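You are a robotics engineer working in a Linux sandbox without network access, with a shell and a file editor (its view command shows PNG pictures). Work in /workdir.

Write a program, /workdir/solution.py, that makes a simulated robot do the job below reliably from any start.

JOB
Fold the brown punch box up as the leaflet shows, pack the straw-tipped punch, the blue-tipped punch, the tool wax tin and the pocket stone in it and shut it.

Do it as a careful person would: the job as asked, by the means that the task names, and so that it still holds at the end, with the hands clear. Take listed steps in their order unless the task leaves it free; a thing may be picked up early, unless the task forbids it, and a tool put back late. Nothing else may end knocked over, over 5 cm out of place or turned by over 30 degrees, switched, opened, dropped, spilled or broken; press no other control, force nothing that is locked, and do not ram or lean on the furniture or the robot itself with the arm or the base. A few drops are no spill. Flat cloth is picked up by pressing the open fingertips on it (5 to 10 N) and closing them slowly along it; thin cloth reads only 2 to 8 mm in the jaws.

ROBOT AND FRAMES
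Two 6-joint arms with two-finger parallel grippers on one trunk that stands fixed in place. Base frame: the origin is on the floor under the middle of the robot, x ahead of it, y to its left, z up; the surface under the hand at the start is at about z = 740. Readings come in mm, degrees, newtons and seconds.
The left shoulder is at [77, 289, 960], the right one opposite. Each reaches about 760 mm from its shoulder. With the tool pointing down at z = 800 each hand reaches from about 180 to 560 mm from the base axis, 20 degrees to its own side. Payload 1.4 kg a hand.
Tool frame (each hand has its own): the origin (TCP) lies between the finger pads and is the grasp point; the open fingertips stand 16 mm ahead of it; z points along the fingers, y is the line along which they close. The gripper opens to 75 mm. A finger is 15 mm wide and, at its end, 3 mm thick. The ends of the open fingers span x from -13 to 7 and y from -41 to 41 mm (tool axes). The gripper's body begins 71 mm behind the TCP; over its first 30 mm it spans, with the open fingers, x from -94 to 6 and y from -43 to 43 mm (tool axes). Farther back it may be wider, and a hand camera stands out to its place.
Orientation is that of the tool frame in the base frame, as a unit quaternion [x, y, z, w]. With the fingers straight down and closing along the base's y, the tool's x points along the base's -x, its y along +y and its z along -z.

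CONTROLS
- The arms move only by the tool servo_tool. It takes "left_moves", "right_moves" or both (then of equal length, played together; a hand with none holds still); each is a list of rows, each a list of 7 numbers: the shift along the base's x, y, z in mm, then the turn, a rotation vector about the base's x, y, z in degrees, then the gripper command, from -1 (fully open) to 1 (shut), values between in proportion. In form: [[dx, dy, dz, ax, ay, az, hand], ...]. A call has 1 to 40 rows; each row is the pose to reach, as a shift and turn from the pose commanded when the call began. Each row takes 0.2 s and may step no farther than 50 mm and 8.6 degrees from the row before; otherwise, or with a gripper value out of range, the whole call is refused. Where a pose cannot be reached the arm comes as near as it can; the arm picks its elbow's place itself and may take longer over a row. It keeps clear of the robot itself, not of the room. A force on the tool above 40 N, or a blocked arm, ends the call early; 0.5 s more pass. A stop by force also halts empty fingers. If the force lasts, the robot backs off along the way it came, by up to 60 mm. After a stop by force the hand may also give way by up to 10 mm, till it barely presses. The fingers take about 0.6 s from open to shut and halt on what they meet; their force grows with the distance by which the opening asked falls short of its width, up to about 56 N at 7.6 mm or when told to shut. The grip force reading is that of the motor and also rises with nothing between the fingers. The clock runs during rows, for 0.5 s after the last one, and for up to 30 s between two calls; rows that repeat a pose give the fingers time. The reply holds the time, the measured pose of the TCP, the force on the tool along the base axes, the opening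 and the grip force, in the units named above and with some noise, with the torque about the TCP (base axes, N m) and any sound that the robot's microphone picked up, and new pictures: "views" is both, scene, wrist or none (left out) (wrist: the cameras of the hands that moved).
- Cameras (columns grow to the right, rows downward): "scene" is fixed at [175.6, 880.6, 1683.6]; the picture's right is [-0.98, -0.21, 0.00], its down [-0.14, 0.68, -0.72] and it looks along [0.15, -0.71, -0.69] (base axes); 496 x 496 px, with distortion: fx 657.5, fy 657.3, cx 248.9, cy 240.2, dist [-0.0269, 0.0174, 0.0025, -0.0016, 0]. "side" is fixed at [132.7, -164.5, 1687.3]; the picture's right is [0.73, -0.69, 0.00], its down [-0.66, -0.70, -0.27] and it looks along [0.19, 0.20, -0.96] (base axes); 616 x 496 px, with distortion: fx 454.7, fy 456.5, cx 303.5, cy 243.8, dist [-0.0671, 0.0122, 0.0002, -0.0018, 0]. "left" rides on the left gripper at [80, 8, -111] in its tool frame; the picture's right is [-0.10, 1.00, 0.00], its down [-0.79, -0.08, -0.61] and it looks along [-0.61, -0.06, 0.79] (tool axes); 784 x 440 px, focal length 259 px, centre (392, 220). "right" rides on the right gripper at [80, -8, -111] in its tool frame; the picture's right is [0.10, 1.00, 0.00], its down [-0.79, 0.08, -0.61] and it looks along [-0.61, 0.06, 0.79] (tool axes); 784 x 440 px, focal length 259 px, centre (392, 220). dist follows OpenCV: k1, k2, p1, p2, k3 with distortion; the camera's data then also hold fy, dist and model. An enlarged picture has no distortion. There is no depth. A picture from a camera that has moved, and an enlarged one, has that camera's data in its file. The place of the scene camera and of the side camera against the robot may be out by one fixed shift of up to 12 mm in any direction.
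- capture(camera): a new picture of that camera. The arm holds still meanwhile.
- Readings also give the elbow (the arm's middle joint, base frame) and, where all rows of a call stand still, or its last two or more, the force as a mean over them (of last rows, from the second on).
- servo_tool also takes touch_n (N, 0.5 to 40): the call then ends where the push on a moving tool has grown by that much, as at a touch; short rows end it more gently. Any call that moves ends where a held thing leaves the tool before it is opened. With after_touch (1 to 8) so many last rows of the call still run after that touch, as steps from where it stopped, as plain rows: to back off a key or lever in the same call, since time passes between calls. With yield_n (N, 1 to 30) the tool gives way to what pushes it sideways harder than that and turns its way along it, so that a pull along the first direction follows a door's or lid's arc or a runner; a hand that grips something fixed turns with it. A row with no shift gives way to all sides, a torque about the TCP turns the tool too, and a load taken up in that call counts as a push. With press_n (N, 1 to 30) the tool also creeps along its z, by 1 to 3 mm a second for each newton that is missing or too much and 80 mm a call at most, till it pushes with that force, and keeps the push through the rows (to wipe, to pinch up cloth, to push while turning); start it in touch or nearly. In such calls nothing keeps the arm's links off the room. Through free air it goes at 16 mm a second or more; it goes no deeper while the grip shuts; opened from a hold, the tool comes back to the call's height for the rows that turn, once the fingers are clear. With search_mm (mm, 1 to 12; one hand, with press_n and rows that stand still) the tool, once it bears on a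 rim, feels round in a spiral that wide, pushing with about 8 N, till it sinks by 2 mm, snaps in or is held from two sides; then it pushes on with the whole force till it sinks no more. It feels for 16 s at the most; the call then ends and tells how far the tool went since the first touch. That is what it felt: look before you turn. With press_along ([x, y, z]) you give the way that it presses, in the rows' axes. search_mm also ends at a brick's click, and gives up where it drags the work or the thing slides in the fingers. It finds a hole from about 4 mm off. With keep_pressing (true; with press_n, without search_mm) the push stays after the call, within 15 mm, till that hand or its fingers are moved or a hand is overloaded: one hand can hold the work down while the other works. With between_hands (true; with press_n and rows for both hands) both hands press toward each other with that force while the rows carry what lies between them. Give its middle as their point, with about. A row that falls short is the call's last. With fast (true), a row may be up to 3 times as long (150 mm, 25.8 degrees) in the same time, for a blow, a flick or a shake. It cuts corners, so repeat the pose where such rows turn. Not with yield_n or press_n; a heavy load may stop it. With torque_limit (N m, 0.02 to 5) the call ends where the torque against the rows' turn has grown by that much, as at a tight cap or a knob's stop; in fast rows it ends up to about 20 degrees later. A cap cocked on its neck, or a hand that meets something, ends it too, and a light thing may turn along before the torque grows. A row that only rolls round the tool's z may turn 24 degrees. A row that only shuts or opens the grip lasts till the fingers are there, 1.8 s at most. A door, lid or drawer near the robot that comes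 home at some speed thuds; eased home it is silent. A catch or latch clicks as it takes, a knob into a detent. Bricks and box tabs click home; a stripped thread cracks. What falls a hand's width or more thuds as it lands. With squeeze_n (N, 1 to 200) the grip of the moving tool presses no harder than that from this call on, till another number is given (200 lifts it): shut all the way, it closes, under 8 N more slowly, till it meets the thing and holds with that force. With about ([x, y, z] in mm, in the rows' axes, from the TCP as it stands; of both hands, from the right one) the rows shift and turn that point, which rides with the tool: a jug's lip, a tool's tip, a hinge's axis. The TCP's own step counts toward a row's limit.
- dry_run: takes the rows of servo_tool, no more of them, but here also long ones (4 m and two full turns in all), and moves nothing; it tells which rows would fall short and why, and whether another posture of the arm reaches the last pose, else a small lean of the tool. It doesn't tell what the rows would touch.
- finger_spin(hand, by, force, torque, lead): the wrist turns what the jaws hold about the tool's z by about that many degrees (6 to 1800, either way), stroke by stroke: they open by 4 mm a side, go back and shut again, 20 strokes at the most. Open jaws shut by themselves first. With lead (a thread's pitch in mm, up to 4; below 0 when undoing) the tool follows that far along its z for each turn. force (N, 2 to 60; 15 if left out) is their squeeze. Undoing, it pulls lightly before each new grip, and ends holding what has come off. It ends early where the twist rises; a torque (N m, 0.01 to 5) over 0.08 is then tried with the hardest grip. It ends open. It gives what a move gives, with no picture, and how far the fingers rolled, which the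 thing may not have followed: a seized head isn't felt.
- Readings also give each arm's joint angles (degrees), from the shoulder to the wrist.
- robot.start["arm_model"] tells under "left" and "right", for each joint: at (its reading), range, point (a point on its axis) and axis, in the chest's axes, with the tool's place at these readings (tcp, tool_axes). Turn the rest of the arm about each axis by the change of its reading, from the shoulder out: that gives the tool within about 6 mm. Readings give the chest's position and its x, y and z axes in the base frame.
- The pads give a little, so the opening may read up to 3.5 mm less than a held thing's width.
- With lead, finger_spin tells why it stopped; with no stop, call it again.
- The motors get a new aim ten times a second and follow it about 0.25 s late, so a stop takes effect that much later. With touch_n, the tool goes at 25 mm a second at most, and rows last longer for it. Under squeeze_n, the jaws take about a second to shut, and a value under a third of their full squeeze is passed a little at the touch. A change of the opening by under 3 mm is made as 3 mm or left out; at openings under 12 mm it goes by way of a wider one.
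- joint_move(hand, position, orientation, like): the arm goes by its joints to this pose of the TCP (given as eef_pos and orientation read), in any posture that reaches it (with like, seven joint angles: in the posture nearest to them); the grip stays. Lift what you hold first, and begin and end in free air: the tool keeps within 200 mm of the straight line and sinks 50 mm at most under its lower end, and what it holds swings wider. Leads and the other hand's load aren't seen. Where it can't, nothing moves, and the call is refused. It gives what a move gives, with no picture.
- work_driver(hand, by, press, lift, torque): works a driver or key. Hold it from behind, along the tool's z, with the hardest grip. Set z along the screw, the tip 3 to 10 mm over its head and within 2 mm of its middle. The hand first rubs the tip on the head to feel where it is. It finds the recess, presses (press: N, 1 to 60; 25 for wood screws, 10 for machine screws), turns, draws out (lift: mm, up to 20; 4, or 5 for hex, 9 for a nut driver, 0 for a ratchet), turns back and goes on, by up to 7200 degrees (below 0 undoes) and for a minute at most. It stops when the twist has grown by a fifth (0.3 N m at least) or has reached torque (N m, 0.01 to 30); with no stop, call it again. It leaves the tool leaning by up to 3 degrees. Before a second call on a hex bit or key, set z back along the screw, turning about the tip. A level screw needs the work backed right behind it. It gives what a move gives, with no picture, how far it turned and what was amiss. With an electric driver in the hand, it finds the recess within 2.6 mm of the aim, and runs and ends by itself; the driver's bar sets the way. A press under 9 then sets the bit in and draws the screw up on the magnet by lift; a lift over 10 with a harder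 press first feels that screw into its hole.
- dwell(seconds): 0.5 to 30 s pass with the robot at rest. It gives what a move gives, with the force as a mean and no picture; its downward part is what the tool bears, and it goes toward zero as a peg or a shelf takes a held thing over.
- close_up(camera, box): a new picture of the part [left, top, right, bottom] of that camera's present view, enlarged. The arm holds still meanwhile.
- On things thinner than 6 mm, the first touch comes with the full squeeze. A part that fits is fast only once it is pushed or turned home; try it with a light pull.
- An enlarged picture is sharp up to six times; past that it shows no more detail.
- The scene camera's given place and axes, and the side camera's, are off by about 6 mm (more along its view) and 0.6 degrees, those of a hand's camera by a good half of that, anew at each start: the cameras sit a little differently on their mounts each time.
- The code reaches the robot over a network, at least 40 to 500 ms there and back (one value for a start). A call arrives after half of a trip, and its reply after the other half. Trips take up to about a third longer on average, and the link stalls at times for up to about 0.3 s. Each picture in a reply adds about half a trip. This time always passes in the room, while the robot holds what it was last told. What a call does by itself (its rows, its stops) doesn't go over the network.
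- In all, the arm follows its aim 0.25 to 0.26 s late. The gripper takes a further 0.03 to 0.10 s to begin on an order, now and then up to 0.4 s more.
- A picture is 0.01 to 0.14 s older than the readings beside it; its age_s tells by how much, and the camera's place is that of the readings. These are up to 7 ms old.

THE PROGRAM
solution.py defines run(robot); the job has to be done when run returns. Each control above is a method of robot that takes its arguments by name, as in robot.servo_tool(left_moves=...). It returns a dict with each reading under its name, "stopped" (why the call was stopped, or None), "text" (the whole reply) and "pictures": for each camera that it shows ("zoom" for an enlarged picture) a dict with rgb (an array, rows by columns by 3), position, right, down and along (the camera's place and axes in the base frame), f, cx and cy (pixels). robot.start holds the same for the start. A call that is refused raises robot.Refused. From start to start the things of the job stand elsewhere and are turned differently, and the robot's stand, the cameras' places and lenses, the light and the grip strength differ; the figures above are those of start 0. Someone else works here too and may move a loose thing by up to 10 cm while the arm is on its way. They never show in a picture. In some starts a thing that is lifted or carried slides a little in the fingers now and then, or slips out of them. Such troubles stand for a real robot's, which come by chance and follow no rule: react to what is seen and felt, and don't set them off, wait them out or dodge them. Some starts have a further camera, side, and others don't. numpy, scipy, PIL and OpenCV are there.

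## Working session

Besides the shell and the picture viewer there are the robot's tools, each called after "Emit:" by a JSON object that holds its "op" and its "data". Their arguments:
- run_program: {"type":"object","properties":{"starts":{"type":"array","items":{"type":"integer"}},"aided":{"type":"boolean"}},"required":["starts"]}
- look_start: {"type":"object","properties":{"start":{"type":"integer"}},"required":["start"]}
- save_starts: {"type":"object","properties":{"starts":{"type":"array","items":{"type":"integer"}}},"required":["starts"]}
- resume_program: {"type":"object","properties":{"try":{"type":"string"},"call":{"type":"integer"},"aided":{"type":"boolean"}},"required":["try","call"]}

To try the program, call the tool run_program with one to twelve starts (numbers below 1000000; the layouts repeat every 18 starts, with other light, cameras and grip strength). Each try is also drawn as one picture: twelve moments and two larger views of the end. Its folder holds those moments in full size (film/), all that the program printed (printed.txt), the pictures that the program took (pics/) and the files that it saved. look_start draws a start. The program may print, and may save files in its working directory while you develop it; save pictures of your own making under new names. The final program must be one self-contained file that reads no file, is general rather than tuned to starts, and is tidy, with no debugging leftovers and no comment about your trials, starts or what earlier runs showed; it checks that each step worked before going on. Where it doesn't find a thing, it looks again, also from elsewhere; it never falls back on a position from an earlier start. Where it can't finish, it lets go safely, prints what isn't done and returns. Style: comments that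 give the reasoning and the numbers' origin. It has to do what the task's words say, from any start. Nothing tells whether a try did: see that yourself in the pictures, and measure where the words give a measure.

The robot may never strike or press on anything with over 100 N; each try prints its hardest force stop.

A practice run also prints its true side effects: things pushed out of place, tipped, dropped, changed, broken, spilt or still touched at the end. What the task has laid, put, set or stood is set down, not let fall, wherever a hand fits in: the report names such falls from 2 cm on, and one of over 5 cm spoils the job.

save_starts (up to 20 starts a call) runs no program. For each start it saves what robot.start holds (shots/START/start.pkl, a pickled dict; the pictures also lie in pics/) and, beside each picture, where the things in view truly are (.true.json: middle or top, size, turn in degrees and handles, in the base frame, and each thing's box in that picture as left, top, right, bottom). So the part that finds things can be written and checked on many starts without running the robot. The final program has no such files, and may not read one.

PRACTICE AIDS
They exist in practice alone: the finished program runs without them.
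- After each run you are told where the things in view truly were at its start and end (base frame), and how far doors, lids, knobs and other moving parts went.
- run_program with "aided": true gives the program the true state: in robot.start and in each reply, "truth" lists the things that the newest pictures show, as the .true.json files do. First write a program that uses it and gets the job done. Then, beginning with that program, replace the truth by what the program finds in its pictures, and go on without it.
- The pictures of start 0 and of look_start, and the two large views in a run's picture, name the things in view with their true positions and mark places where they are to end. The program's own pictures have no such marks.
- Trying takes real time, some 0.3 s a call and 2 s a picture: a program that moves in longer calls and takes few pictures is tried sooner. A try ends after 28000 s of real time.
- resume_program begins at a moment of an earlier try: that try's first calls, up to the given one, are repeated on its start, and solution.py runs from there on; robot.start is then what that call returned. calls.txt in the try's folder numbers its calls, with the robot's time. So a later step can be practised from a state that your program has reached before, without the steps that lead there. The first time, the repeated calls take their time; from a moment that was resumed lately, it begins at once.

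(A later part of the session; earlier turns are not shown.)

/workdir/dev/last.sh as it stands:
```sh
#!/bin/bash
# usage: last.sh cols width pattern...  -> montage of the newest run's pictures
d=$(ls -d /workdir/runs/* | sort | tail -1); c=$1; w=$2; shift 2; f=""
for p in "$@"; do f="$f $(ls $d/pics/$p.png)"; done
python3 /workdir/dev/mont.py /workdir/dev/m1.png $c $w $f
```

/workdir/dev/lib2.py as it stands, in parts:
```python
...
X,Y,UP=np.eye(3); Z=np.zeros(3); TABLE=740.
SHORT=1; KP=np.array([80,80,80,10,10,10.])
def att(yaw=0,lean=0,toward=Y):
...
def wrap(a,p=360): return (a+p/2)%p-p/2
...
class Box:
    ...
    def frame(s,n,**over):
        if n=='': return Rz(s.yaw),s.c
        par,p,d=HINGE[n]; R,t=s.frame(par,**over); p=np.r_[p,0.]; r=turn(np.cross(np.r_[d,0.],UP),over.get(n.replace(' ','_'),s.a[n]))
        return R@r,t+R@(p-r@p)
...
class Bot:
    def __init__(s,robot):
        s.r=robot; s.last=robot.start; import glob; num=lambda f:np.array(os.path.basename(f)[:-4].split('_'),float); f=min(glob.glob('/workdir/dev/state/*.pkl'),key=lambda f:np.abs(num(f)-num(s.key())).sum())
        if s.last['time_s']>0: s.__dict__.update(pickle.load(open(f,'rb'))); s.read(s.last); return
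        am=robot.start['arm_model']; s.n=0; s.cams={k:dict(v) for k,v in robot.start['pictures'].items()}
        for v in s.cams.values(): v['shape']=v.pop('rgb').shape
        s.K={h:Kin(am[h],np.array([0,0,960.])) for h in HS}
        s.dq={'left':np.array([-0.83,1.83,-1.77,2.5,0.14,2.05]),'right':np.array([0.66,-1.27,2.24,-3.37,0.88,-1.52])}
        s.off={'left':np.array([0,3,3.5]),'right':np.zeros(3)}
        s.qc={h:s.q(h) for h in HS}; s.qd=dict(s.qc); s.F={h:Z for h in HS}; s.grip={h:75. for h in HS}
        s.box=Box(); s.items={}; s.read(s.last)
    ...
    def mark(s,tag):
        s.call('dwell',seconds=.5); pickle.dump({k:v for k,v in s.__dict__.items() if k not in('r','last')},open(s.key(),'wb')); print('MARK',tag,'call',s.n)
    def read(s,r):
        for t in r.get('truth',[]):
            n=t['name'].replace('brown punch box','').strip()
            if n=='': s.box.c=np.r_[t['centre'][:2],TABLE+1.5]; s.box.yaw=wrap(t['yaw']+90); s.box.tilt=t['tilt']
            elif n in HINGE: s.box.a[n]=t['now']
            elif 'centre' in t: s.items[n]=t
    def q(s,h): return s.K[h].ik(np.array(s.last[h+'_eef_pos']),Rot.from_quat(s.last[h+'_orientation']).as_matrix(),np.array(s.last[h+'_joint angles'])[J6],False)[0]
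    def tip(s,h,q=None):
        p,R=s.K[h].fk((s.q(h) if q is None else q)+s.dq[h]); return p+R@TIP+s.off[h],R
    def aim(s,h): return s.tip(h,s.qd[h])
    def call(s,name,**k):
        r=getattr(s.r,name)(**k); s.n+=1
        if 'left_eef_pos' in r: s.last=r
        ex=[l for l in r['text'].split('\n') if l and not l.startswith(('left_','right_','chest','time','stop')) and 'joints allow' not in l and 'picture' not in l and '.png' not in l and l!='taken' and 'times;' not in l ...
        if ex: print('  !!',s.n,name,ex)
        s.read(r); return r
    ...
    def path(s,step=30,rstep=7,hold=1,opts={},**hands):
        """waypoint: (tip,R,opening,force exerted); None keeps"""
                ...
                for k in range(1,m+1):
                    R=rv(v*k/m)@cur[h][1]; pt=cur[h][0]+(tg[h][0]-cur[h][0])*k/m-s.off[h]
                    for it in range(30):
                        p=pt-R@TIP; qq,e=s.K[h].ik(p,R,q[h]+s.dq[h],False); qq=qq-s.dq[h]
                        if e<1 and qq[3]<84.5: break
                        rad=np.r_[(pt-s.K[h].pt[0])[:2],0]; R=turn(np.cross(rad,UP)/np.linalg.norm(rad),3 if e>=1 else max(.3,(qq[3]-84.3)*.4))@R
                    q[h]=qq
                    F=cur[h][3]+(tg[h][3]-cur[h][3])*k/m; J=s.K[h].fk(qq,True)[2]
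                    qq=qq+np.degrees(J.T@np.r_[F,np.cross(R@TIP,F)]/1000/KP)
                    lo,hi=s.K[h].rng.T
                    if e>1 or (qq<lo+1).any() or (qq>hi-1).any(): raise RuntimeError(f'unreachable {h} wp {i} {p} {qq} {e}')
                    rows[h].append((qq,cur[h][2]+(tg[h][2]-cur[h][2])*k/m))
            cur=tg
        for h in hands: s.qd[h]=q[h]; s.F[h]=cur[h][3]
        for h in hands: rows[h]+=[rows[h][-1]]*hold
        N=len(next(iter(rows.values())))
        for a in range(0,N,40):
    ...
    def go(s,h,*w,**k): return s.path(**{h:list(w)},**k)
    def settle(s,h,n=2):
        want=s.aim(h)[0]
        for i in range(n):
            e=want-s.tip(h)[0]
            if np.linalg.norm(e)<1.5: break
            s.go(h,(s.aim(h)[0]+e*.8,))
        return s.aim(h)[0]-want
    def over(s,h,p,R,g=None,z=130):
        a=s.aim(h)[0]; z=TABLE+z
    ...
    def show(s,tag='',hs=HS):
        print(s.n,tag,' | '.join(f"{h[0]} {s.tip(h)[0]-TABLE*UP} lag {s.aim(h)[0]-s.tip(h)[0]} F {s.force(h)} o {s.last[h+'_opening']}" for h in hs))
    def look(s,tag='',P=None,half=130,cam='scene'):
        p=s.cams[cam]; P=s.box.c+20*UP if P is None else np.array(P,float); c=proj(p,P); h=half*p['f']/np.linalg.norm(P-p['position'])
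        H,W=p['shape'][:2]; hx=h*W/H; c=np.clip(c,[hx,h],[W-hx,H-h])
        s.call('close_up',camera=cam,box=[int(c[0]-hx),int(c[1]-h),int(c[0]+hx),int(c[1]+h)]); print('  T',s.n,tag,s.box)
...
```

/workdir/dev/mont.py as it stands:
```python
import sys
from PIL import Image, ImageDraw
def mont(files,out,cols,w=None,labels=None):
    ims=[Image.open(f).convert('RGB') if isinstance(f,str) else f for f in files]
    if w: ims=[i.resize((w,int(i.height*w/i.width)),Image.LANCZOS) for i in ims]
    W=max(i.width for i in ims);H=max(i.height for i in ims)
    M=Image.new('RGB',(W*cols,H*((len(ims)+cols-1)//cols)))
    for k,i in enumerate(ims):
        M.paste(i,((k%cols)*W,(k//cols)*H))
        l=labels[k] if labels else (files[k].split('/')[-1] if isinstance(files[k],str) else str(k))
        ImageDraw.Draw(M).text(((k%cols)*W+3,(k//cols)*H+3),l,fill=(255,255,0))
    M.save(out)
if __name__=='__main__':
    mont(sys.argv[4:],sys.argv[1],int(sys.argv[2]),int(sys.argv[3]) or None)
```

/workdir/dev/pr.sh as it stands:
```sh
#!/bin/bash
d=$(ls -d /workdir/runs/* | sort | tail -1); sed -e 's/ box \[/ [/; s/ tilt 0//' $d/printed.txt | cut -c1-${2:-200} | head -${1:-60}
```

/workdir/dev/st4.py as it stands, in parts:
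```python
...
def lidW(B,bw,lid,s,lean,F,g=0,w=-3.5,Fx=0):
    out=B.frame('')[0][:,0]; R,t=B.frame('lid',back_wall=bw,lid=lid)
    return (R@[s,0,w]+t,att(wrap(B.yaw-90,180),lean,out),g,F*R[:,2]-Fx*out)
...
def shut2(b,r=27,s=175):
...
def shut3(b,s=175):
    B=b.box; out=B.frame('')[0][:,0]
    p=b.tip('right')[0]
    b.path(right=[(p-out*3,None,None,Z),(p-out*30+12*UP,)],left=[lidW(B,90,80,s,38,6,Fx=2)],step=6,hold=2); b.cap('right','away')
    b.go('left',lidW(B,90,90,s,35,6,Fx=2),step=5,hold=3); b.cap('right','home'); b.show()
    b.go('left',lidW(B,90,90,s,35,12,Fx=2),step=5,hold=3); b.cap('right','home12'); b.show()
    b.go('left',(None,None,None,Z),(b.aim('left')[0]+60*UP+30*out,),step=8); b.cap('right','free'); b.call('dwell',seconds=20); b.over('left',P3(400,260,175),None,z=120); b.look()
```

```bash
cd /workdir; sed -n 380,402p runs/053_start13/calls.txt | cut -c1-260
```

```text
380 657.5 s capture
381 658.6 s dwell
382 661.3 s servo_tool
383 663.7 s servo_tool
384 664.7 s servo_tool
385 665.8 s servo_tool
386 667.4 s servo_tool
387 669.6 s servo_tool
388 671.4 s servo_tool
389 673.3 s servo_tool
390 675.9 s servo_tool
391 676.0 s capture
392 677.3 s servo_tool
393 677.4 s capture
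394 679.3 s servo_tool
395 681.1 s servo_tool
396 682.7 s servo_tool
397 684.1 s servo_tool
398 686.8 s servo_tool
399 687.9 s dwell
400 691.1 s servo_tool
401 692.1 s servo_tool
402 693.2 s servo_tool
```

```bash
cd /workdir; python3 - <<'E'
s=open('dev/lib2.py').read()
s=s.replace("""                    q[h]=qq
""","""                    s.fr[h]=np.clip(s.fr[h]+(qq-q[h])/.15,-1,1); q[h]=qq
""")
s=s.replace("qq=qq+np.degrees(J.T@np.r_[F,np.cross(R@TIP,F)]/1000/KP)","qq=qq+np.degrees(J.T@np.r_[F,np.cross(R@TIP,F)]/1000/KP)+FR*s.fr[h]")
s=s.replace("SHORT=1;","FR=np.array([.13,.31,.2,.32,.23,.2]); SHORT=1;")
s=s.replace("        s.r=robot; s.last=robot.start;","        s.fr={h:np.zeros(6) for h in HS}; s.r=robot; s.last=robot.start;")
s=s.replace("""        want=s.aim(h)[0]
        for i in range(n):
            e=want-s.tip(h)[0]
            if np.linalg.norm(e)<1.5: break
            s.go(h,(s.aim(h)[0]+e*.8,))
        return s.aim(h)[0]-want
""","""        want,R=s.aim(h)
        for i in range(n+1):
            s.qd[h]=s.q(h); s.qc[h]=s.qd[h]+FR*s.fr[h]; e=want-s.tip(h)[0]; print('   settle',h[0],e)
            if np.linalg.norm(e)<1.5 or i==n: break
            s.go(h,(want,R))
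        return Z
""")
s=s.replace("        if ex: print('  !!',s.n,name,ex)","        if ex or r.get('stopped'): print('  !!',s.n,name,ex,r.get('stopped'))")
open('dev/lib2.py','w').write(s)
E
cat > solution.py <<'E'
import sys; sys.path.insert(0,'/workdir/dev')
from st4 import *
def run(robot):
    b=Bot(robot); B=b.box
    b.settle('right')
    shut2(b); b.mark('tucked'); shut3(b)
E
```

```text
(no output)
```

Emit:
{"op": "resume_program", "data": {"try": "053_start13", "call": 475, "aided": true}}

```text
start 13: the program ran to its end; ended at 872 s after 32 calls; force stops 0; side effects: none; picture: runs/056_start13/film.png
truly, at the start (base frame, mm): brown punch box middle [360.0, -50.0, 741.0], turned -93.0 degrees; straw-tipped punch middle [471.0, 128.0, 749.0], turned -31.0 degrees; brown punch box inside top [361.0, -50.0, 743.0], turned -93.0 degrees; blue-tipped punch middle [395.0, 243.0, 748.0], turned -146.0 degrees; tool wax tin middle [406.0, -231.0, 749.0], turned -53.0 degrees; pocket stone middle [499.0, -212.0, 748.0], turned -100.0 degrees; brown punch box right side middle [354.0, -149.0, 741.0], turned to -0.0 degrees (shut 90.0, open 0.0); brown punch box left front ear middle [276.0, 54.0, 741.0], turned to -0.0 degrees (shut 90.0, open 0.0); brown punch box left side middle [365.0, 49.0, 741.0], turned to -0.0 degrees (shut 90.0, open 0.0); brown punch box right back ear middle [440.0, -154.0, 741.0], turned to 0.0 degrees (shut 90.0, open 0.0); brown punch box right front ear middle [265.0, -144.0, 741.0], turned to -0.0 degrees (shut 90.0, open 0.0); brown punch box left back ear middle [451.0, 44.0, 741.0], turned to 0.0 degrees (shut 90.0, open 0.0); brown punch box front wall middle [273.0, -45.0, 741.0], turned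 to -0.0 degrees (shut 90.0, open 0.0); brown punch box back wall middle [446.0, -55.0, 741.0], turned to -0.0 degrees (shut 90.0, open 0.0); brown punch box wall top middle [247.0, -44.0, 741.0], turned to -0.0 degrees (shut 90.0, open 0.0); brown punch box inner wall middle [222.0, -42.0, 741.0], turned to -0.0 degrees (shut 90.0, open 0.0)
truly, at the end (base frame, mm): brown punch box middle [385.0, -54.0, 741.0], turned 1.0 degrees; straw-tipped punch middle [384.0, -8.0, 752.0], turned 5.0 degrees; brown punch box inside top [385.0, -52.0, 743.0], turned 1.0 degrees; blue-tipped punch middle [388.0, -34.0, 751.0], turned 172.0 degrees; tool wax tin middle [354.0, -73.0, 752.0], turned -52.0 degrees; pocket stone middle [414.0, -80.0, 751.0], turned -179.0 degrees; brown punch box wall top middle [386.0, -115.0, 787.0], turned to 84.5 degrees (shut 90.0, open 0.0); brown punch box front wall middle [386.0, -118.0, 764.0], turned to 89.4 degrees (shut 90.0, open 0.0); brown punch box inner wall middle [386.0, -111.0, 765.0], turned to 94.6 degrees (shut 90.0, open 0.0); brown punch box left front ear middle [338.0, -115.0, 764.0], turned to 89.6 degrees (shut 90.0, open 0.0); brown punch box right front ear middle [435.0, -113.0, 764.0], turned to 89.6 degrees (shut 90.0, open 0.0); brown punch box left side middle [308.0, -55.0, 764.0], turned to 88.9 degrees (shut 90.0, open 0.0); brown punch box right side middle [462.0, -52.0, 764.0], turned to 88.9 degrees (shut 90.0, open 0.0); brown punch box lid flap middle [384.0, 11.0, 902.0], turned to 56.4 degrees (shut 90.0, open 0.0); brown punch box left back ear middle [332.0, 7.0, 764.0], turned to 89.0 degrees (shut 90.0, open 0.0); brown punch box right back ear middle [435.0, 9.0, 764.0], turned to 89.1 degrees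 (shut 90.0, open 0.0)
truly, parts that move: brown punch box right side turns from 90 (shut) to 0 (open) degrees: -0 at the start, -0 to 88.9 on the way, 88.9 at the end; brown punch box left front ear turns from 90 (shut) to 0 (open) degrees: -0 at the start, -0 to 89.6 on the way, 89.6 at the end; brown punch box left side turns from 90 (shut) to 0 (open) degrees: -0 at the start, -0 to 88.9 on the way, 88.9 at the end; brown punch box right back ear turns from 90 (shut) to 0 (open) degrees: 0 at the start, 0 to 91.8 on the way, 89.1 at the end; brown punch box right front ear turns from 90 (shut) to 0 (open) degrees: -0 at the start, -0 to 89.6 on the way, 89.6 at the end; brown punch box left back ear turns from 90 (shut) to 0 (open) degrees: 0 at the start, 0 to 91.2 on the way, 89 at the end; brown punch box front wall turns from 90 (shut) to 0 (open) degrees: -0 at the start, -0 to 89.4 on the way, 89.4 at the end; brown punch box back wall turns from 90 (shut) to 0 (open) degrees: -0 at the start, -0 to 90.6 on the way, 71.8 at the end
56 llw=87 rlw=87
482  l [384.2 -50.3  78.3] lag [0.7 2.7 1.2] F [-0.3  0.2  1.9] o 0.0 | r [ 387.5 -118.5   98.7] lag [-1.4 -0.6 -1.6] F [-0.2  0.   0.2] o 0.0
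  T 484 (90, 61, 70, 38, 3.5) box [385. -55.] yaw 91 tilt 0 lbe=91 rbe=92 bw=91 l=64 lf=57 llw=87 rlw=87
484  l [384.1 -52.1  75.9] lag [0.8 3.9 2.6] F [-0.6  1.3  2.2] o 0.0 | r [ 385.6 -114.8   86.2] lag [ 0.4 -2.2  2.8] F [ 1.8 -0.1  0.9] o 0.0
  T 486 (90, 62, 85, 42, 5.5) box [385. -55.] yaw 91 tilt 0 lbe=91 rbe=92 bw=88 l=70 lf=70 llw=87 rlw=87
486  l [384.  -56.4  74.7] lag [0.9 7.7 2.8] F [0.  1.  1.1] o 0.0 | r [ 384.2 -109.4   78.3] lag [ 1.8 -3.5  3.2] F [-1.  -2.1  0.2] o 0.0
  T 488 (90, 64, 98, 48, 6.5) box [385. -55.] yaw 91 tilt 0 lbe=89 rbe=92 bw=85 l=75 lf=77 llw=87 rlw=87
488  l [383.9 -61.3  74.6] lag [ 1.  11.5  0.9] F [-0.6  2.7  1.6] o 0.0 | r [ 383.7 -104.5   75. ] lag [ 2.3 -4.3 -1. ] F [ 0.8 -3.4  2. ] o 0.0
  T 490 (90, 66, 105, 52, 7) box [385. -54.] yaw 91 tilt 0 lbe=89 rbe=92 bw=85 l=76 lf=86 llw=87 rlw=87
490  l [384.  -63.1  74.5] lag [ 1.  12.4 -1.2] F [-1.8  2.2  2.2] o 0.0 | r [ 383.5 -101.8   72.4] lag [ 2.4 -4.8 -3.7] F [-0.5 -3.5  1.6] o 0.0
  T 492 (90, 71, 103, 55, 7) box [385. -53.] yaw 91 tilt 0 lbe=89 rbe=92 bw=85 l=77 lf=86 llw=87 rlw=87
492  l [383.8 -63.8  72.5] lag [ 1.2 12.1 -4.4] F [-0.4  2.1  5.4] o 0.0 | r [ 383.3 -101.8   70.2] lag [  2.6  -6.2 -11.4] F [-0.3 -4.5  2.8] o 0.0
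  T 494 (90, 76, 100, 55, 6.5) box [385. -53.] yaw 91 tilt 0 lbe=89 rbe=92 bw=85 l=77 lf=86 llw=87 rlw=87
494  l [383.7 -63.6  71.2] lag [ 1.2 11.2 -8.7] F [0.5 5.  7.4] o 0.0 | r [ 383.3 -101.9   69.6] lag [  2.6  -7.2 -21. ] F [-1.4 -5.4  5.9] o 0.0
  T 495  box [385. -53.] yaw 91 tilt 0 lbe=89 rbe=92 bw=85 l=77 lf=86 llw=87 rlw=87
MARK tucked call 496
  T 498 away box [385. -53.] yaw 91 tilt 0 lbe=89 rbe=92 bw=85 l=77 lf=86 llw=87 rlw=87
  T 500 home box [385. -53.] yaw 91 tilt 0 lbe=89 rbe=92 bw=85 l=77 lf=85 llw=87 rlw=87
500  l [383.6 -63.1  69.6] lag [  1.4   8.8 -19.4] F [-3.3  6.6 11.2] o 0.0 | r [ 383.7 -130.7   82.4] lag [ 0.3 -1.  -0.6] F [ 0.4  0.8 -2.2] o 0.0
  T 502 home12 box [385. -54.] yaw 91 tilt 0 lbe=89 rbe=92 bw=85 l=77 lf=85 llw=87 rlw=87
502  l [382.7 -62.6  68.1] lag [  2.3   8.3 -18. ] F [-1.4  3.8 15.8] o 0.0 | r [ 383.8 -130.7   82.4] lag [ 0.2 -1.  -0.6] F [-0.3  0.7 -1.1] o 0.0
  T 504 free box [385. -54.] yaw 91 tilt 0 lbe=89 rbe=92 bw=72 l=57 lf=56 llw=85 rlw=86
  T 507  box [385. -54.] yaw 91 tilt 0 lbe=89 rbe=89 bw=72 l=57 lf=56 llw=85 rlw=86
```

```bash
cd /workdir; cat >> dev/st4.py <<'E'
def shut2(b,r=31,s=175):
    B=b.box; out=B.frame('')[0][:,0]; yaw=wrap(B.yaw-90,180)
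    def FW(bw,l,f,lean,F,w=-3.5):
        R,t=B.frame('lid flap',back_wall=bw,lid=l,lid_flap=f)
        return (R@[227.9+r,0,w]+t,att(yaw,lean,-out),0,F*R[:,2])
    l,f=B.a['lid'],B.a['lid flap']
    p=FW(90,l,f,40,0,w=-20)
    b.go('right',(B.at('',-110,0,60),),(p[0]-out*30,p[1]),p,step=15); b.settle('right'); b.cap('right','above'); b.show()
    b.go('right',FW(90,l,f,40,1),step=5); b.cap('right','touch'); b.show()
    F=2
    for f in (68,80,90,98,104,104,104,104):
        l=np.interp(f,[56,104],[62,64]); lean=np.interp(f,[56,104],[40,55]); F0=F
        w=FW(90,l,f,lean,F+1.5)
        b.path(right=[w],left=[lidW(B,90,l,s,38,3,Fx=max(0,w[3]@out-2))],step=5,hold=1); b.cap('right',f'{f} F {F+1.5:.1f}'); b.show()
        e=(b.aim('right')[0]-b.tip('right')[0])@w[3]/(F+1.5)+.3*F; F=np.clip(F+1.5*(f<90)+.35*e,2,12)
        if f==104 and e<2: break
    b.look(cam='side',half=110)
    for l,f in ((69,103),(74,100),(77,98)):
        w=FW(90,l,f,55,F)
        b.path(right=[w],left=[lidW(B,90,l,s,38,5,Fx=max(0,w[3]@out-2.5))],step=5,hold=1); b.cap('right',f'{l}'); b.show()
E
```

```text
(no output)
```

Emit:
{"op": "resume_program", "data": {"try": "053_start13", "call": 475, "aided": true}}

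```text
start 13: the program ran to its end; ended at 871 s after 35 calls; force stops 0; side effects: none; picture: runs/057_start13/film.png
truly, at the start (base frame, mm): brown punch box middle [360.0, -50.0, 741.0], turned -93.0 degrees; straw-tipped punch middle [471.0, 128.0, 749.0], turned -31.0 degrees; brown punch box inside top [361.0, -50.0, 743.0], turned -93.0 degrees; blue-tipped punch middle [395.0, 243.0, 748.0], turned -146.0 degrees; tool wax tin middle [406.0, -231.0, 749.0], turned -53.0 degrees; pocket stone middle [499.0, -212.0, 748.0], turned -100.0 degrees; brown punch box right side middle [354.0, -149.0, 741.0], turned to -0.0 degrees (shut 90.0, open 0.0); brown punch box left front ear middle [276.0, 54.0, 741.0], turned to -0.0 degrees (shut 90.0, open 0.0); brown punch box left side middle [365.0, 49.0, 741.0], turned to -0.0 degrees (shut 90.0, open 0.0); brown punch box right back ear middle [440.0, -154.0, 741.0], turned to 0.0 degrees (shut 90.0, open 0.0); brown punch box right front ear middle [265.0, -144.0, 741.0], turned to -0.0 degrees (shut 90.0, open 0.0); brown punch box left back ear middle [451.0, 44.0, 741.0], turned to 0.0 degrees (shut 90.0, open 0.0); brown punch box front wall middle [273.0, -45.0, 741.0], turned to -0.0 degrees (shut 90.0, open 0.0); brown punch box back wall middle [446.0, -55.0, 741.0], turned to -0.0 degrees (shut 90.0, open 0.0); brown punch box wall top middle [247.0, -44.0, 741.0], turned to -0.0 degrees (shut 90.0, open 0.0); brown punch box inner wall middle [222.0, -42.0, 741.0], turned to -0.0 degrees (shut 90.0, open 0.0)
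truly, at the end (base frame, mm): brown punch box middle [385.0, -55.0, 741.0], turned 1.0 degrees; straw-tipped punch middle [384.0, -10.0, 752.0], turned 5.0 degrees; blue-tipped punch middle [388.0, -36.0, 751.0], turned 172.0 degrees; tool wax tin middle [354.0, -75.0, 752.0], turned -52.0 degrees; pocket stone middle [414.0, -82.0, 751.0], turned -179.0 degrees; brown punch box wall top middle [386.0, -116.0, 787.0], turned to 84.5 degrees (shut 90.0, open 0.0); brown punch box front wall middle [386.0, -120.0, 764.0], turned to 89.4 degrees (shut 90.0, open 0.0); brown punch box inner wall middle [386.0, -113.0, 765.0], turned to 94.6 degrees (shut 90.0, open 0.0); brown punch box left front ear middle [338.0, -117.0, 764.0], turned to 89.6 degrees (shut 90.0, open 0.0); brown punch box right front ear middle [435.0, -115.0, 764.0], turned to 89.6 degrees (shut 90.0, open 0.0); brown punch box left side middle [308.0, -57.0, 764.0], turned to 88.9 degrees (shut 90.0, open 0.0); brown punch box right side middle [462.0, -54.0, 764.0], turned to 88.9 degrees (shut 90.0, open 0.0); brown punch box left back ear middle [333.0, 4.0, 764.0], turned to 90.1 degrees (shut 90.0, open 0.0); brown punch box right back ear middle [435.0, 6.0, 764.0], turned to 90.1 degrees (shut 90.0, open 0.0); brown punch box left lid wing middle [310.0, 14.0, 837.0], turned to 85.4 degrees (shut 90.0, open 0.0); brown punch box lid flap middle [384.0, 12.0, 903.0], turned to 56.4 degrees (shut 90.0, open 0.0)
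truly, parts that move: brown punch box right side turns from 90 (shut) to 0 (open) degrees: -0 at the start, -0 to 88.9 on the way, 88.9 at the end; brown punch box left front ear turns from 90 (shut) to 0 (open) degrees: -0 at the start, -0 to 89.6 on the way, 89.6 at the end; brown punch box left side turns from 90 (shut) to 0 (open) degrees: -0 at the start, -0 to 88.9 on the way, 88.9 at the end; brown punch box right back ear turns from 90 (shut) to 0 (open) degrees: 0 at the start, 0 to 91.8 on the way, 90.1 at the end; brown punch box right front ear turns from 90 (shut) to 0 (open) degrees: -0 at the start, -0 to 89.6 on the way, 89.6 at the end; brown punch box left back ear turns from 90 (shut) to 0 (open) degrees: 0 at the start, 0 to 91.2 on the way, 90.1 at the end; brown punch box front wall turns from 90 (shut) to 0 (open) degrees: -0 at the start, -0 to 89.4 on the way, 89.4 at the end; brown punch box back wall turns from 90 (shut) to 0 (open) degrees: -0 at the start, -0 to 90.6 on the way, 73.6 at the end
.4  3.7] F [-0.2  0.3  0.8] o 0.0
  T 485 80 F 3.9 box [385. -55.] yaw 91 tilt 0 lbe=91 rbe=92 bw=90 l=64 lf=75 llw=87 rlw=87
485  l [384.7 -51.   76.4] lag [0.2 3.4 3.1] F [-0.1 -0.3  1.5] o 0.0 | r [ 384.3 -115.8   75.7] lag [ 1.8 -2.   2. ] F [ 0.  -0.6  0.7] o 0.0
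  T 487 90 F 4.7 box [385. -55.] yaw 91 tilt 0 lbe=91 rbe=92 bw=90 l=65 lf=87 llw=87 rlw=87
487  l [384.8 -51.9  75.9] lag [0.  4.1 3.1] F [1.4 0.9 1.3] o 0.0 | r [ 383.8 -111.2   71. ] lag [ 2.2 -2.5  2.4] F [-0.5 -1.7  0.4] o 0.0
  T 489 98 F 3.8 box [385. -55.] yaw 91 tilt 0 lbe=91 rbe=92 bw=90 l=66 lf=92 llw=87 rlw=87
489  l [384.5 -52.   74.9] lag [0.4 4.  3.8] F [0.  0.6 2.6] o 0.0 | r [ 383.8 -108.5   68.8] lag [ 2.2 -1.5  1.9] F [-1.2 -1.  -1.6] o 0.0
  T 491 104 F 3.5 box [385. -55.] yaw 91 tilt 0 lbe=91 rbe=92 bw=88 l=67 lf=94 llw=87 rlw=87
491  l [384.5 -51.1  74.9] lag [0.4 2.9 3.6] F [-1.2  2.9  2.3] o 0.0 | r [ 383.7 -106.6   68.4] lag [ 2.3 -0.5  0.6] F [-0.1 -2.   0.8] o 0.0
  T 492  box [385. -55.] yaw 91 tilt 0 lbe=91 rbe=92 bw=88 l=67 lf=94 llw=87 rlw=87
  T 494 69 box [385. -55.] yaw 91 tilt 0 lbe=89 rbe=92 bw=85 l=77 lf=86 llw=87 rlw=87
494  l [384.2 -50.7  67.4] lag [0.8 0.1 6. ] F [0.3 1.5 4.1] o 0.0 | r [ 383.4 -109.6   57.7] lag [2.5 0.5 1.1] F [-1.  -0.3 -0.4] o 0.0
  T 496 74 box [385. -55.] yaw 91 tilt 0 lbe=89 rbe=92 bw=85 l=77 lf=86 llw=87 rlw=87
496  l [384.2 -51.1  66.8] lag [ 0.8 -1.7  1.2] F [-0.7  3.2  5. ] o 0.0 | r [ 383.5 -109.4   56.9] lag [ 2.5 -1.9 -8.1] F [-2.1 -2.5  3.2] o 0.0
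  T 498 77 box [385. -55.] yaw 91 tilt 0 lbe=89 rbe=92 bw=85 l=77 lf=86 llw=87 rlw=87
498  l [384.2 -51.1  66.5] lag [ 0.8 -2.7 -1.8] F [-1.3  3.4  7.3] o 0.0 | r [ 383.9 -110.2   54.9] lag [  2.1  -2.2 -12.2] F [-1.2 -1.4  3.4] o 0.0
MARK tucked call 499
  T 501 away box [385. -55.] yaw 91 tilt 0 lbe=90 rbe=92 bw=90 l=71 lf=92 llw=87 rlw=87
  T 503 home box [385. -55.] yaw 91 tilt 0 lbe=90 rbe=92 bw=91 l=71 lf=91 llw=87 rlw=87
503  l [383.8 -55.   65.9] lag [  1.2  -1.3 -15.8] F [-1.3  6.8 12.7] o 0.0 | r [ 383.9 -139.7   67.9] lag [ 0.5 -0.3 -1.1] F [ 0.   0.3 -1.3] o 0.0
  T 505 home12 box [385. -55.] yaw 91 tilt 0 lbe=90 rbe=92 bw=91 l=71 lf=91 llw=87 rlw=87
505  l [383.4 -54.6  64.4] lag [  1.6  -1.6 -14.3] F [-0.4  5.3 19.2] o 0.0 | r [ 384.  -139.7   67.9] lag [ 0.4 -0.3 -1.1] F [ 0.9  0.3 -1.6] o 0.0
  T 507 free box [385. -55.] yaw 91 tilt 0 lbe=90 rbe=90 bw=74 l=55 lf=56 llw=85 rlw=86
  T 510  box [385. -55.] yaw 91 tilt 0 lbe=90 rbe=90 bw=74 l=55 lf=56 llw=85 rlw=86
```

```bash
cd /workdir; dev/pr.sh 26 170
```

```text
   settle r [ -1.4  -3.3 -18. ]
   settle r [-0.9  0.2  0.9]
   settle r [ 2.1 -1.2  1.4]
   settle r [-0.8  0.3  0.2]
  T 479 above [385. -55.] yaw 91 lbe=91 rbe=92 bw=91 l=59 lf=56 llw=87 rlw=87
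479  l [384.5 -50.6  82.1] lag [ 0.4  3.6 -1.6] F [-0.8  1.2  1.1] o 0.0 | r [ 387.1 -128.7  113.1] lag [0. 0. 0.] F [-0.3  0.2 -0.8] o 0.0
  T 481 touch [385. -55.] yaw 91 lbe=91 rbe=92 bw=91 l=59 lf=56 llw=87 rlw=87
481  l [384.5 -50.6  82. ] lag [ 0.4  3.6 -1.5] F [-1.   0.6  1.4] o 0.0 | r [ 385.8 -121.8   96.8] lag [0.3 0.3 1.6] F [ 0.5 -1.3  0.3] o 0.0
  T 483 68 F 3.5 [385. -55.] yaw 91 lbe=91 rbe=92 bw=90 l=63 lf=65 llw=87 rlw=87
483  l [384.6 -50.2  77.3] lag [0.2 3.  2.7] F [-1.2  0.7  0.2] o 0.0 | r [ 385.5 -120.2   80.1] lag [ 0.7 -1.4  3.7] F [-0.2  0.3  0.8] o 0.0
  T 485 80 F 3.9 [385. -55.] yaw 91 lbe=91 rbe=92 bw=90 l=64 lf=75 llw=87 rlw=87
485  l [384.7 -51.   76.4] lag [0.2 3.4 3.1] F [-0.1 -0.3  1.5] o 0.0 | r [ 384.3 -115.8   75.7] lag [ 1.8 -2.   2. ] F [ 0.  -0.6  0.7] o 0.0
  T 487 90 F 4.7 [385. -55.] yaw 91 lbe=91 rbe=92 bw=90 l=65 lf=87 llw=87 rlw=87
487  l [384.8 -51.9  75.9] lag [0.  4.1 3.1] F [1.4 0.9 1.3] o 0.0 | r [ 383.8 -111.2   71. ] lag [ 2.2 -2.5  2.4] F [-0.5 -1.7  0.4] o 0.0
  T 489 98 F 3.8 [385. -55.] yaw 91 lbe=91 rbe=92 bw=90 l=66 lf=92 llw=87 rlw=87
489  l [384.5 -52.   74.9] lag [0.4 4.  3.8] F [0.  0.6 2.6] o 0.0 | r [ 383.8 -108.5   68.8] lag [ 2.2 -1.5  1.9] F [-1.2 -1.  -1.6] o 0.0
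  T 491 104 F 3.5 [385. -55.] yaw 91 lbe=91 rbe=92 bw=88 l=67 lf=94 llw=87 rlw=87
491  l [384.5 -51.1  74.9] lag [0.4 2.9 3.6] F [-1.2  2.9  2.3] o 0.0 | r [ 383.7 -106.6   68.4] lag [ 2.3 -0.5  0.6] F [-0.1 -2.   0.8] o 0.0
  T 492  [385. -55.] yaw 91 lbe=91 rbe=92 bw=88 l=67 lf=94 llw=87 rlw=87
  T 494 69 [385. -55.] yaw 91 lbe=89 rbe=92 bw=85 l=77 lf=86 llw=87 rlw=87
494  l [384.2 -50.7  67.4] lag [0.8 0.1 6. ] F [0.3 1.5 4.1] o 0.0 | r [ 383.4 -109.6   57.7] lag [2.5 0.5 1.1] F [-1.  -0.3 -0.4] o 0.0
  T 496 74 [385. -55.] yaw 91 lbe=89 rbe=92 bw=85 l=77 lf=86 llw=87 rlw=87
496  l [384.2 -51.1  66.8] lag [ 0.8 -1.7  1.2] F [-0.7  3.2  5. ] o 0.0 | r [ 383.5 -109.4   56.9] lag [ 2.5 -1.9 -8.1] F [-2.1 -2.5  3.2] o 0.0
  T 498 77 [385. -55.] yaw 91 lbe=89 rbe=92 bw=85 l=77 lf=86 llw=87 rlw=87
498  l [384.2 -51.1  66.5] lag [ 0.8 -2.7 -1.8] F [-1.3  3.4  7.3] o 0.0 | r [ 383.9 -110.2   54.9] lag [  2.1  -2.2 -12.2] F [-1.2 -1.4  3.4] o 0.0
MARK tucked call 499
```

```bash
cd /workdir; cat >> dev/st4.py <<'E'
def shut2(b,r=29,s=175):
    B=b.box; out=B.frame('')[0][:,0]; yaw=wrap(B.yaw-90,180)
    def FW(bw,l,f,lean,F,w=-3.5):
        R,t=B.frame('lid flap',back_wall=bw,lid=l,lid_flap=f)
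        return (R@[227.9+r,0,w]+t,att(yaw,lean,-out),0,F*R[:,2])
    l,f=B.a['lid'],B.a['lid flap']
    p=FW(90,l,f,40,0,w=-20)
    b.go('right',(B.at('',-110,0,60),),(p[0]-out*30,p[1]),p,step=15); b.settle('right'); b.cap('right','above'); b.show()
    b.go('right',FW(90,l,f,40,1),step=5)
    for f,l,F,N in ((70,61,3,3),(85,62,4,3),(100,63,5,3),(115,64,5.5,3),(116,70,5.5,3.5),(112,77,5.5,4),(105,80,5,5)):
        w=FW(90,l,f,np.interp(f,[56,104],[40,55]),F)
        b.path(right=[w],left=[lidW(B,90,l,s,38,N,Fx=max(0,w[3]@out-2))],step=5,hold=1); b.cap('right',f'{f} {l}'); b.show()
    b.look(cam='side',half=110)
    b.path(right=[(B.at('',-54,0,49),None,None,2*out)],left=[lidW(B,90,85,s,38,7,Fx=1)],step=5,hold=2); b.cap('right',f'deep'); b.show()
E
```

```text
(no output)
```

Emit:
{"op": "resume_program", "data": {"try": "053_start13", "call": 475, "aided": true}}

```text
start 13: the program ran to its end; ended at 872 s after 34 calls; force stops 0; side effects: none; picture: runs/058_start13/film.png
truly, at the start (base frame, mm): brown punch box middle [360.0, -50.0, 741.0], turned -93.0 degrees; straw-tipped punch middle [471.0, 128.0, 749.0], turned -31.0 degrees; brown punch box inside top [361.0, -50.0, 743.0], turned -93.0 degrees; blue-tipped punch middle [395.0, 243.0, 748.0], turned -146.0 degrees; tool wax tin middle [406.0, -231.0, 749.0], turned -53.0 degrees; pocket stone middle [499.0, -212.0, 748.0], turned -100.0 degrees; brown punch box right side middle [354.0, -149.0, 741.0], turned to -0.0 degrees (shut 90.0, open 0.0); brown punch box left front ear middle [276.0, 54.0, 741.0], turned to -0.0 degrees (shut 90.0, open 0.0); brown punch box left side middle [365.0, 49.0, 741.0], turned to -0.0 degrees (shut 90.0, open 0.0); brown punch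 box right back ear middle [440.0, -154.0, 741.0], turned to 0.0 degrees (shut 90.0, open 0.0); brown punch box right front ear middle [265.0, -144.0, 741.0], turned to -0.0 degrees (shut 90.0, open 0.0); brown punch box left back ear middle [451.0, 44.0, 741.0], turned to 0.0 degrees (shut 90.0, open 0.0); brown punch box front wall middle [273.0, -45.0, 741.0], turned to -0.0 degrees (shut 90.0, open 0.0); brown punch box back wall middle [446.0, -55.0, 741.0], turned to -0.0 degrees (shut 90.0, open 0.0); brown punch box wall top middle [247.0, -44.0, 741.0], turned to -0.0 degrees (shut 90.0, open 0.0); brown punch box inner wall middle [222.0, -42.0, 741.0], turned to -0.0 degrees (shut 90.0, open 0.0)
truly, at the end (base frame, mm): brown punch box middle [385.0, -55.0, 741.0], turned 1.0 degrees; brown punch box wall top middle [386.0, -116.0, 787.0], turned to 84.5 degrees (shut 90.0, open 0.0); brown punch box front wall middle [386.0, -119.0, 764.0], turned to 89.4 degrees (shut 90.0, open 0.0); brown punch box inner wall middle [386.0, -112.0, 765.0], turned to 94.6 degrees (shut 90.0, open 0.0); brown punch box lid flap middle [386.0, -107.0, 762.0], turned to 83.9 degrees (shut 90.0, open 0.0); brown punch box left front ear middle [338.0, -116.0, 764.0], turned to 89.6 degrees (shut 90.0, open 0.0); brown punch box lid middle [385.0, -48.0, 783.0], turned to 95.7 degrees (shut 90.0, open 0.0); brown punch box left side middle [308.0, -56.0, 764.0], turned to 89.8 degrees (shut 90.0, open 0.0); brown punch box left lid wing middle [312.0, -51.0, 766.0], turned to 87.6 degrees (shut 90.0, open 0.0); brown punch box right side middle [462.0, -53.0, 764.0], turned to 89.8 degrees (shut 90.0, open 0.0); brown punch box right lid wing middle [458.0, -48.0, 766.0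], turned to 87.6 degrees (shut 90.0, open 0.0); brown punch box back wall middle [384.0, 10.0, 764.0], turned to 87.5 degrees (shut 90.0, open 0.0); brown punch box left back ear middle [333.0, 5.0, 764.0], turned to 89.8 degrees (shut 90.0, open 0.0); brown punch box right back ear middle [435.0, 7.0, 764.0], turned to 89.8 degrees (shut 90.0, open 0.0); folded blue t-shirt middle [490.0, 508.0, 769.0], turned -89.0 degrees; folded blue t-shirt middle [486.0, 498.0, 749.0], turned -91.0 degrees
truly, parts that move: brown punch box right side turns from 90 (shut) to 0 (open) degrees: -0 at the start, -0 to 89.8 on the way, 89.8 at the end; brown punch box left front ear turns from 90 (shut) to 0 (open) degrees: -0 at the start, -0 to 89.6 on the way, 89.6 at the end; brown punch box left side turns from 90 (shut) to 0 (open) degrees: -0 at the start, -0 to 89.8 on the way, 89.8 at the end; brown punch box right back ear turns from 90 (shut) to 0 (open) degrees: 0 at the start, 0 to 91.8 on the way, 89.8 at the end; brown punch box right front ear turns from 90 (shut) to 0 (open) degrees: -0 at the start, -0 to 89.6 on the way, 89.6 at the end; brown punch box left back ear turns from 90 (shut) to 0 (open) degrees: 0 at the start, 0 to 91.2 on the way, 89.8 at the end; brown punch box front wall turns from 90 (shut) to 0 (open) degrees: -0 at the start, -0 to 89.4 on the way, 89.4 at the end; brown punch box back wall turns from 90 (shut) to 0 (open) degrees: -0 at the start, -0 to 90.6 on the way, 87.5 at the end
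 lag [ 1.5 -2.4  1.8] F [-0.6 -0.7  1.7] o 0.0
  T 484 85 62 box [385. -55.] yaw 91 tilt 0 lbe=91 rbe=92 bw=89 l=63 lf=80 llw=87 rlw=87
484  l [383.5 -49.3  78.7] lag [1.4 2.3 1.8] F [-0.7  0.4  0.5] o 0.0 | r [ 383.4 -111.5   79.4] lag [ 2.6 -2.6  0.4] F [0.  0.1 1.4] o 0.0
  T 486 100 63 box [385. -55.] yaw 91 tilt 0 lbe=91 rbe=92 bw=89 l=65 lf=97 llw=87 rlw=87
486  l [383.8 -51.7  77.8] lag [1.1 4.1 1.7] F [-1.8  2.9  1.3] o 0.0 | r [ 382.8 -104.4   72.8] lag [ 3.1 -3.7  0.9] F [ 0.2 -3.   0.7] o 0.0
  T 488 115 64 box [385. -55.] yaw 91 tilt 0 lbe=91 rbe=92 bw=89 l=65 lf=112 llw=87 rlw=87
488  l [384.2 -52.7  78.6] lag [ 0.7  4.6 -0.1] F [-2.2  3.2  1.7] o 0.0 | r [382.3 -97.3  71.9] lag [ 3.4 -3.9 -2.2] F [ 2.  -3.2 -0.3] o 0.0
  T 490 116 70 box [385. -55.] yaw 91 tilt 0 lbe=91 rbe=92 bw=89 l=69 lf=118 llw=87 rlw=87
490  l [383.9 -55.7  73.5] lag [ 1.   4.6 -1.2] F [-0.9  3.4  2.4] o 0.0 | r [382.4 -96.8  63.1] lag [ 3.4 -5.7 -5.2] F [-0.6 -2.6  0.4] o 0.0
  T 492 112 77 box [385. -55.] yaw 91 tilt 0 lbe=91 rbe=92 bw=89 l=77 lf=118 llw=87 rlw=87
492  l [384.  -58.3  64.6] lag [1.  4.5 0.1] F [0.6 1.9 2.6] o 0.0 | r [381.8 -98.6  49.7] lag [ 4.  -6.5 -5.7] F [ 0.4 -2.9  0.2] o 0.0
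  T 494 105 80 box [385. -55.] yaw 91 tilt 0 lbe=91 rbe=92 bw=88 l=81 lf=113 llw=87 rlw=87
494  l [383.7 -58.2  60.7] lag [1.3 3.5 0.7] F [0.2 1.8 5.2] o 0.0 | r [ 381.4 -100.3   46.4] lag [ 4.5 -8.  -8.4] F [-3.9 -2.2  1.1] o 0.0
  T 495  box [385. -55.] yaw 91 tilt 0 lbe=91 rbe=92 bw=88 l=81 lf=113 llw=87 rlw=87
  T 497 deep box [385. -55.] yaw 91 tilt 0 lbe=89 rbe=92 bw=87 l=88 lf=90 llw=87 rlw=87
497  l [383.7 -56.   52.5] lag [1.3 0.2 3.3] F [-0.3  0.3  5. ] o 0.0 | r [ 382.8 -107.8   48.4] lag [ 3.1 -1.2  2.1] F [ 0.1 -0.6 -1.1] o 0.0
MARK tucked call 498
  T 500 away box [385. -55.] yaw 91 tilt 0 lbe=89 rbe=92 bw=87 l=88 lf=90 llw=87 rlw=87
  T 502 home box [385. -55.] yaw 91 tilt 0 lbe=90 rbe=92 bw=88 l=95 lf=85 llw=88 rlw=88
502  l [382.3 -57.3  44. ] lag [2.7 1.1 6.1] F [-1.1  0.9  3.3] o 0.0 | r [ 383.  -138.1   61.2] lag [ 0.4  0.3 -0.7] F [-0.1 -0.1 -1. ] o 0.0
  T 504 home12 box [385. -55.] yaw 91 tilt 0 lbe=90 rbe=92 bw=88 l=96 lf=84 llw=88 rlw=88
504  l [381.8 -55.7  41.3] lag [ 3.2 -0.5  8.8] F [-1.7  0.3  9.2] o 0.0 | r [ 383.1 -138.    61.2] lag [ 0.3  0.3 -0.7] F [ 0.4  0.7 -0.8] o 0.0
  T 506 free box [385. -55.] yaw 91 tilt 0 lbe=90 rbe=92 bw=88 l=96 lf=84 llw=88 rlw=88
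  T 509  box [385. -55.] yaw 91 tilt 0 lbe=90 rbe=90 bw=88 l=96 lf=84 llw=88 rlw=88
```

```bash
cd /workdir; dev/pr.sh 14 170 | tail -8; dev/last.sh 2 500 '*zoom'
```

```text
  T 482 70 61 [385. -55.] yaw 91 lbe=91 rbe=92 bw=90 l=60 lf=70 llw=87 rlw=87
482  l [383.7 -48.4  81. ] lag [1.1 2.  0.5] F [-1.4 -0.2  0.4] o 0.0 | r [ 384.6 -116.1   85.9] lag [ 1.5 -2.4  1.8] F [-0.6 -0.7  1.7] o 0.0
  T 484 85 62 [385. -55.] yaw 91 lbe=91 rbe=92 bw=89 l=63 lf=80 llw=87 rlw=87
484  l [383.5 -49.3  78.7] lag [1.4 2.3 1.8] F [-0.7  0.4  0.5] o 0.0 | r [ 383.4 -111.5   79.4] lag [ 2.6 -2.6  0.4] F [0.  0.1 1.4] o 0.0
  T 486 100 63 [385. -55.] yaw 91 lbe=91 rbe=92 bw=89 l=65 lf=97 llw=87 rlw=87
486  l [383.8 -51.7  77.8] lag [1.1 4.1 1.7] F [-1.8  2.9  1.3] o 0.0 | r [ 382.8 -104.4   72.8] lag [ 3.1 -3.7  0.9] F [ 0.2 -3.   0.7] o 0.0
  T 488 115 64 [385. -55.] yaw 91 lbe=91 rbe=92 bw=89 l=65 lf=112 llw=87 rlw=87
488  l [384.2 -52.7  78.6] lag [ 0.7  4.6 -0.1] F [-2.2  3.2  1.7] o 0.0 | r [382.3 -97.3  71.9] lag [ 3.4 -3.9 -2.2] F [ 2.  -3.2 -0.3] o 0.0
```

```bash
cd /workdir; python3 dev/mont.py dev/m1.png 2 500 $(ls runs/058_start13/pics/*zoom.png)
```

```text
(no output)
```

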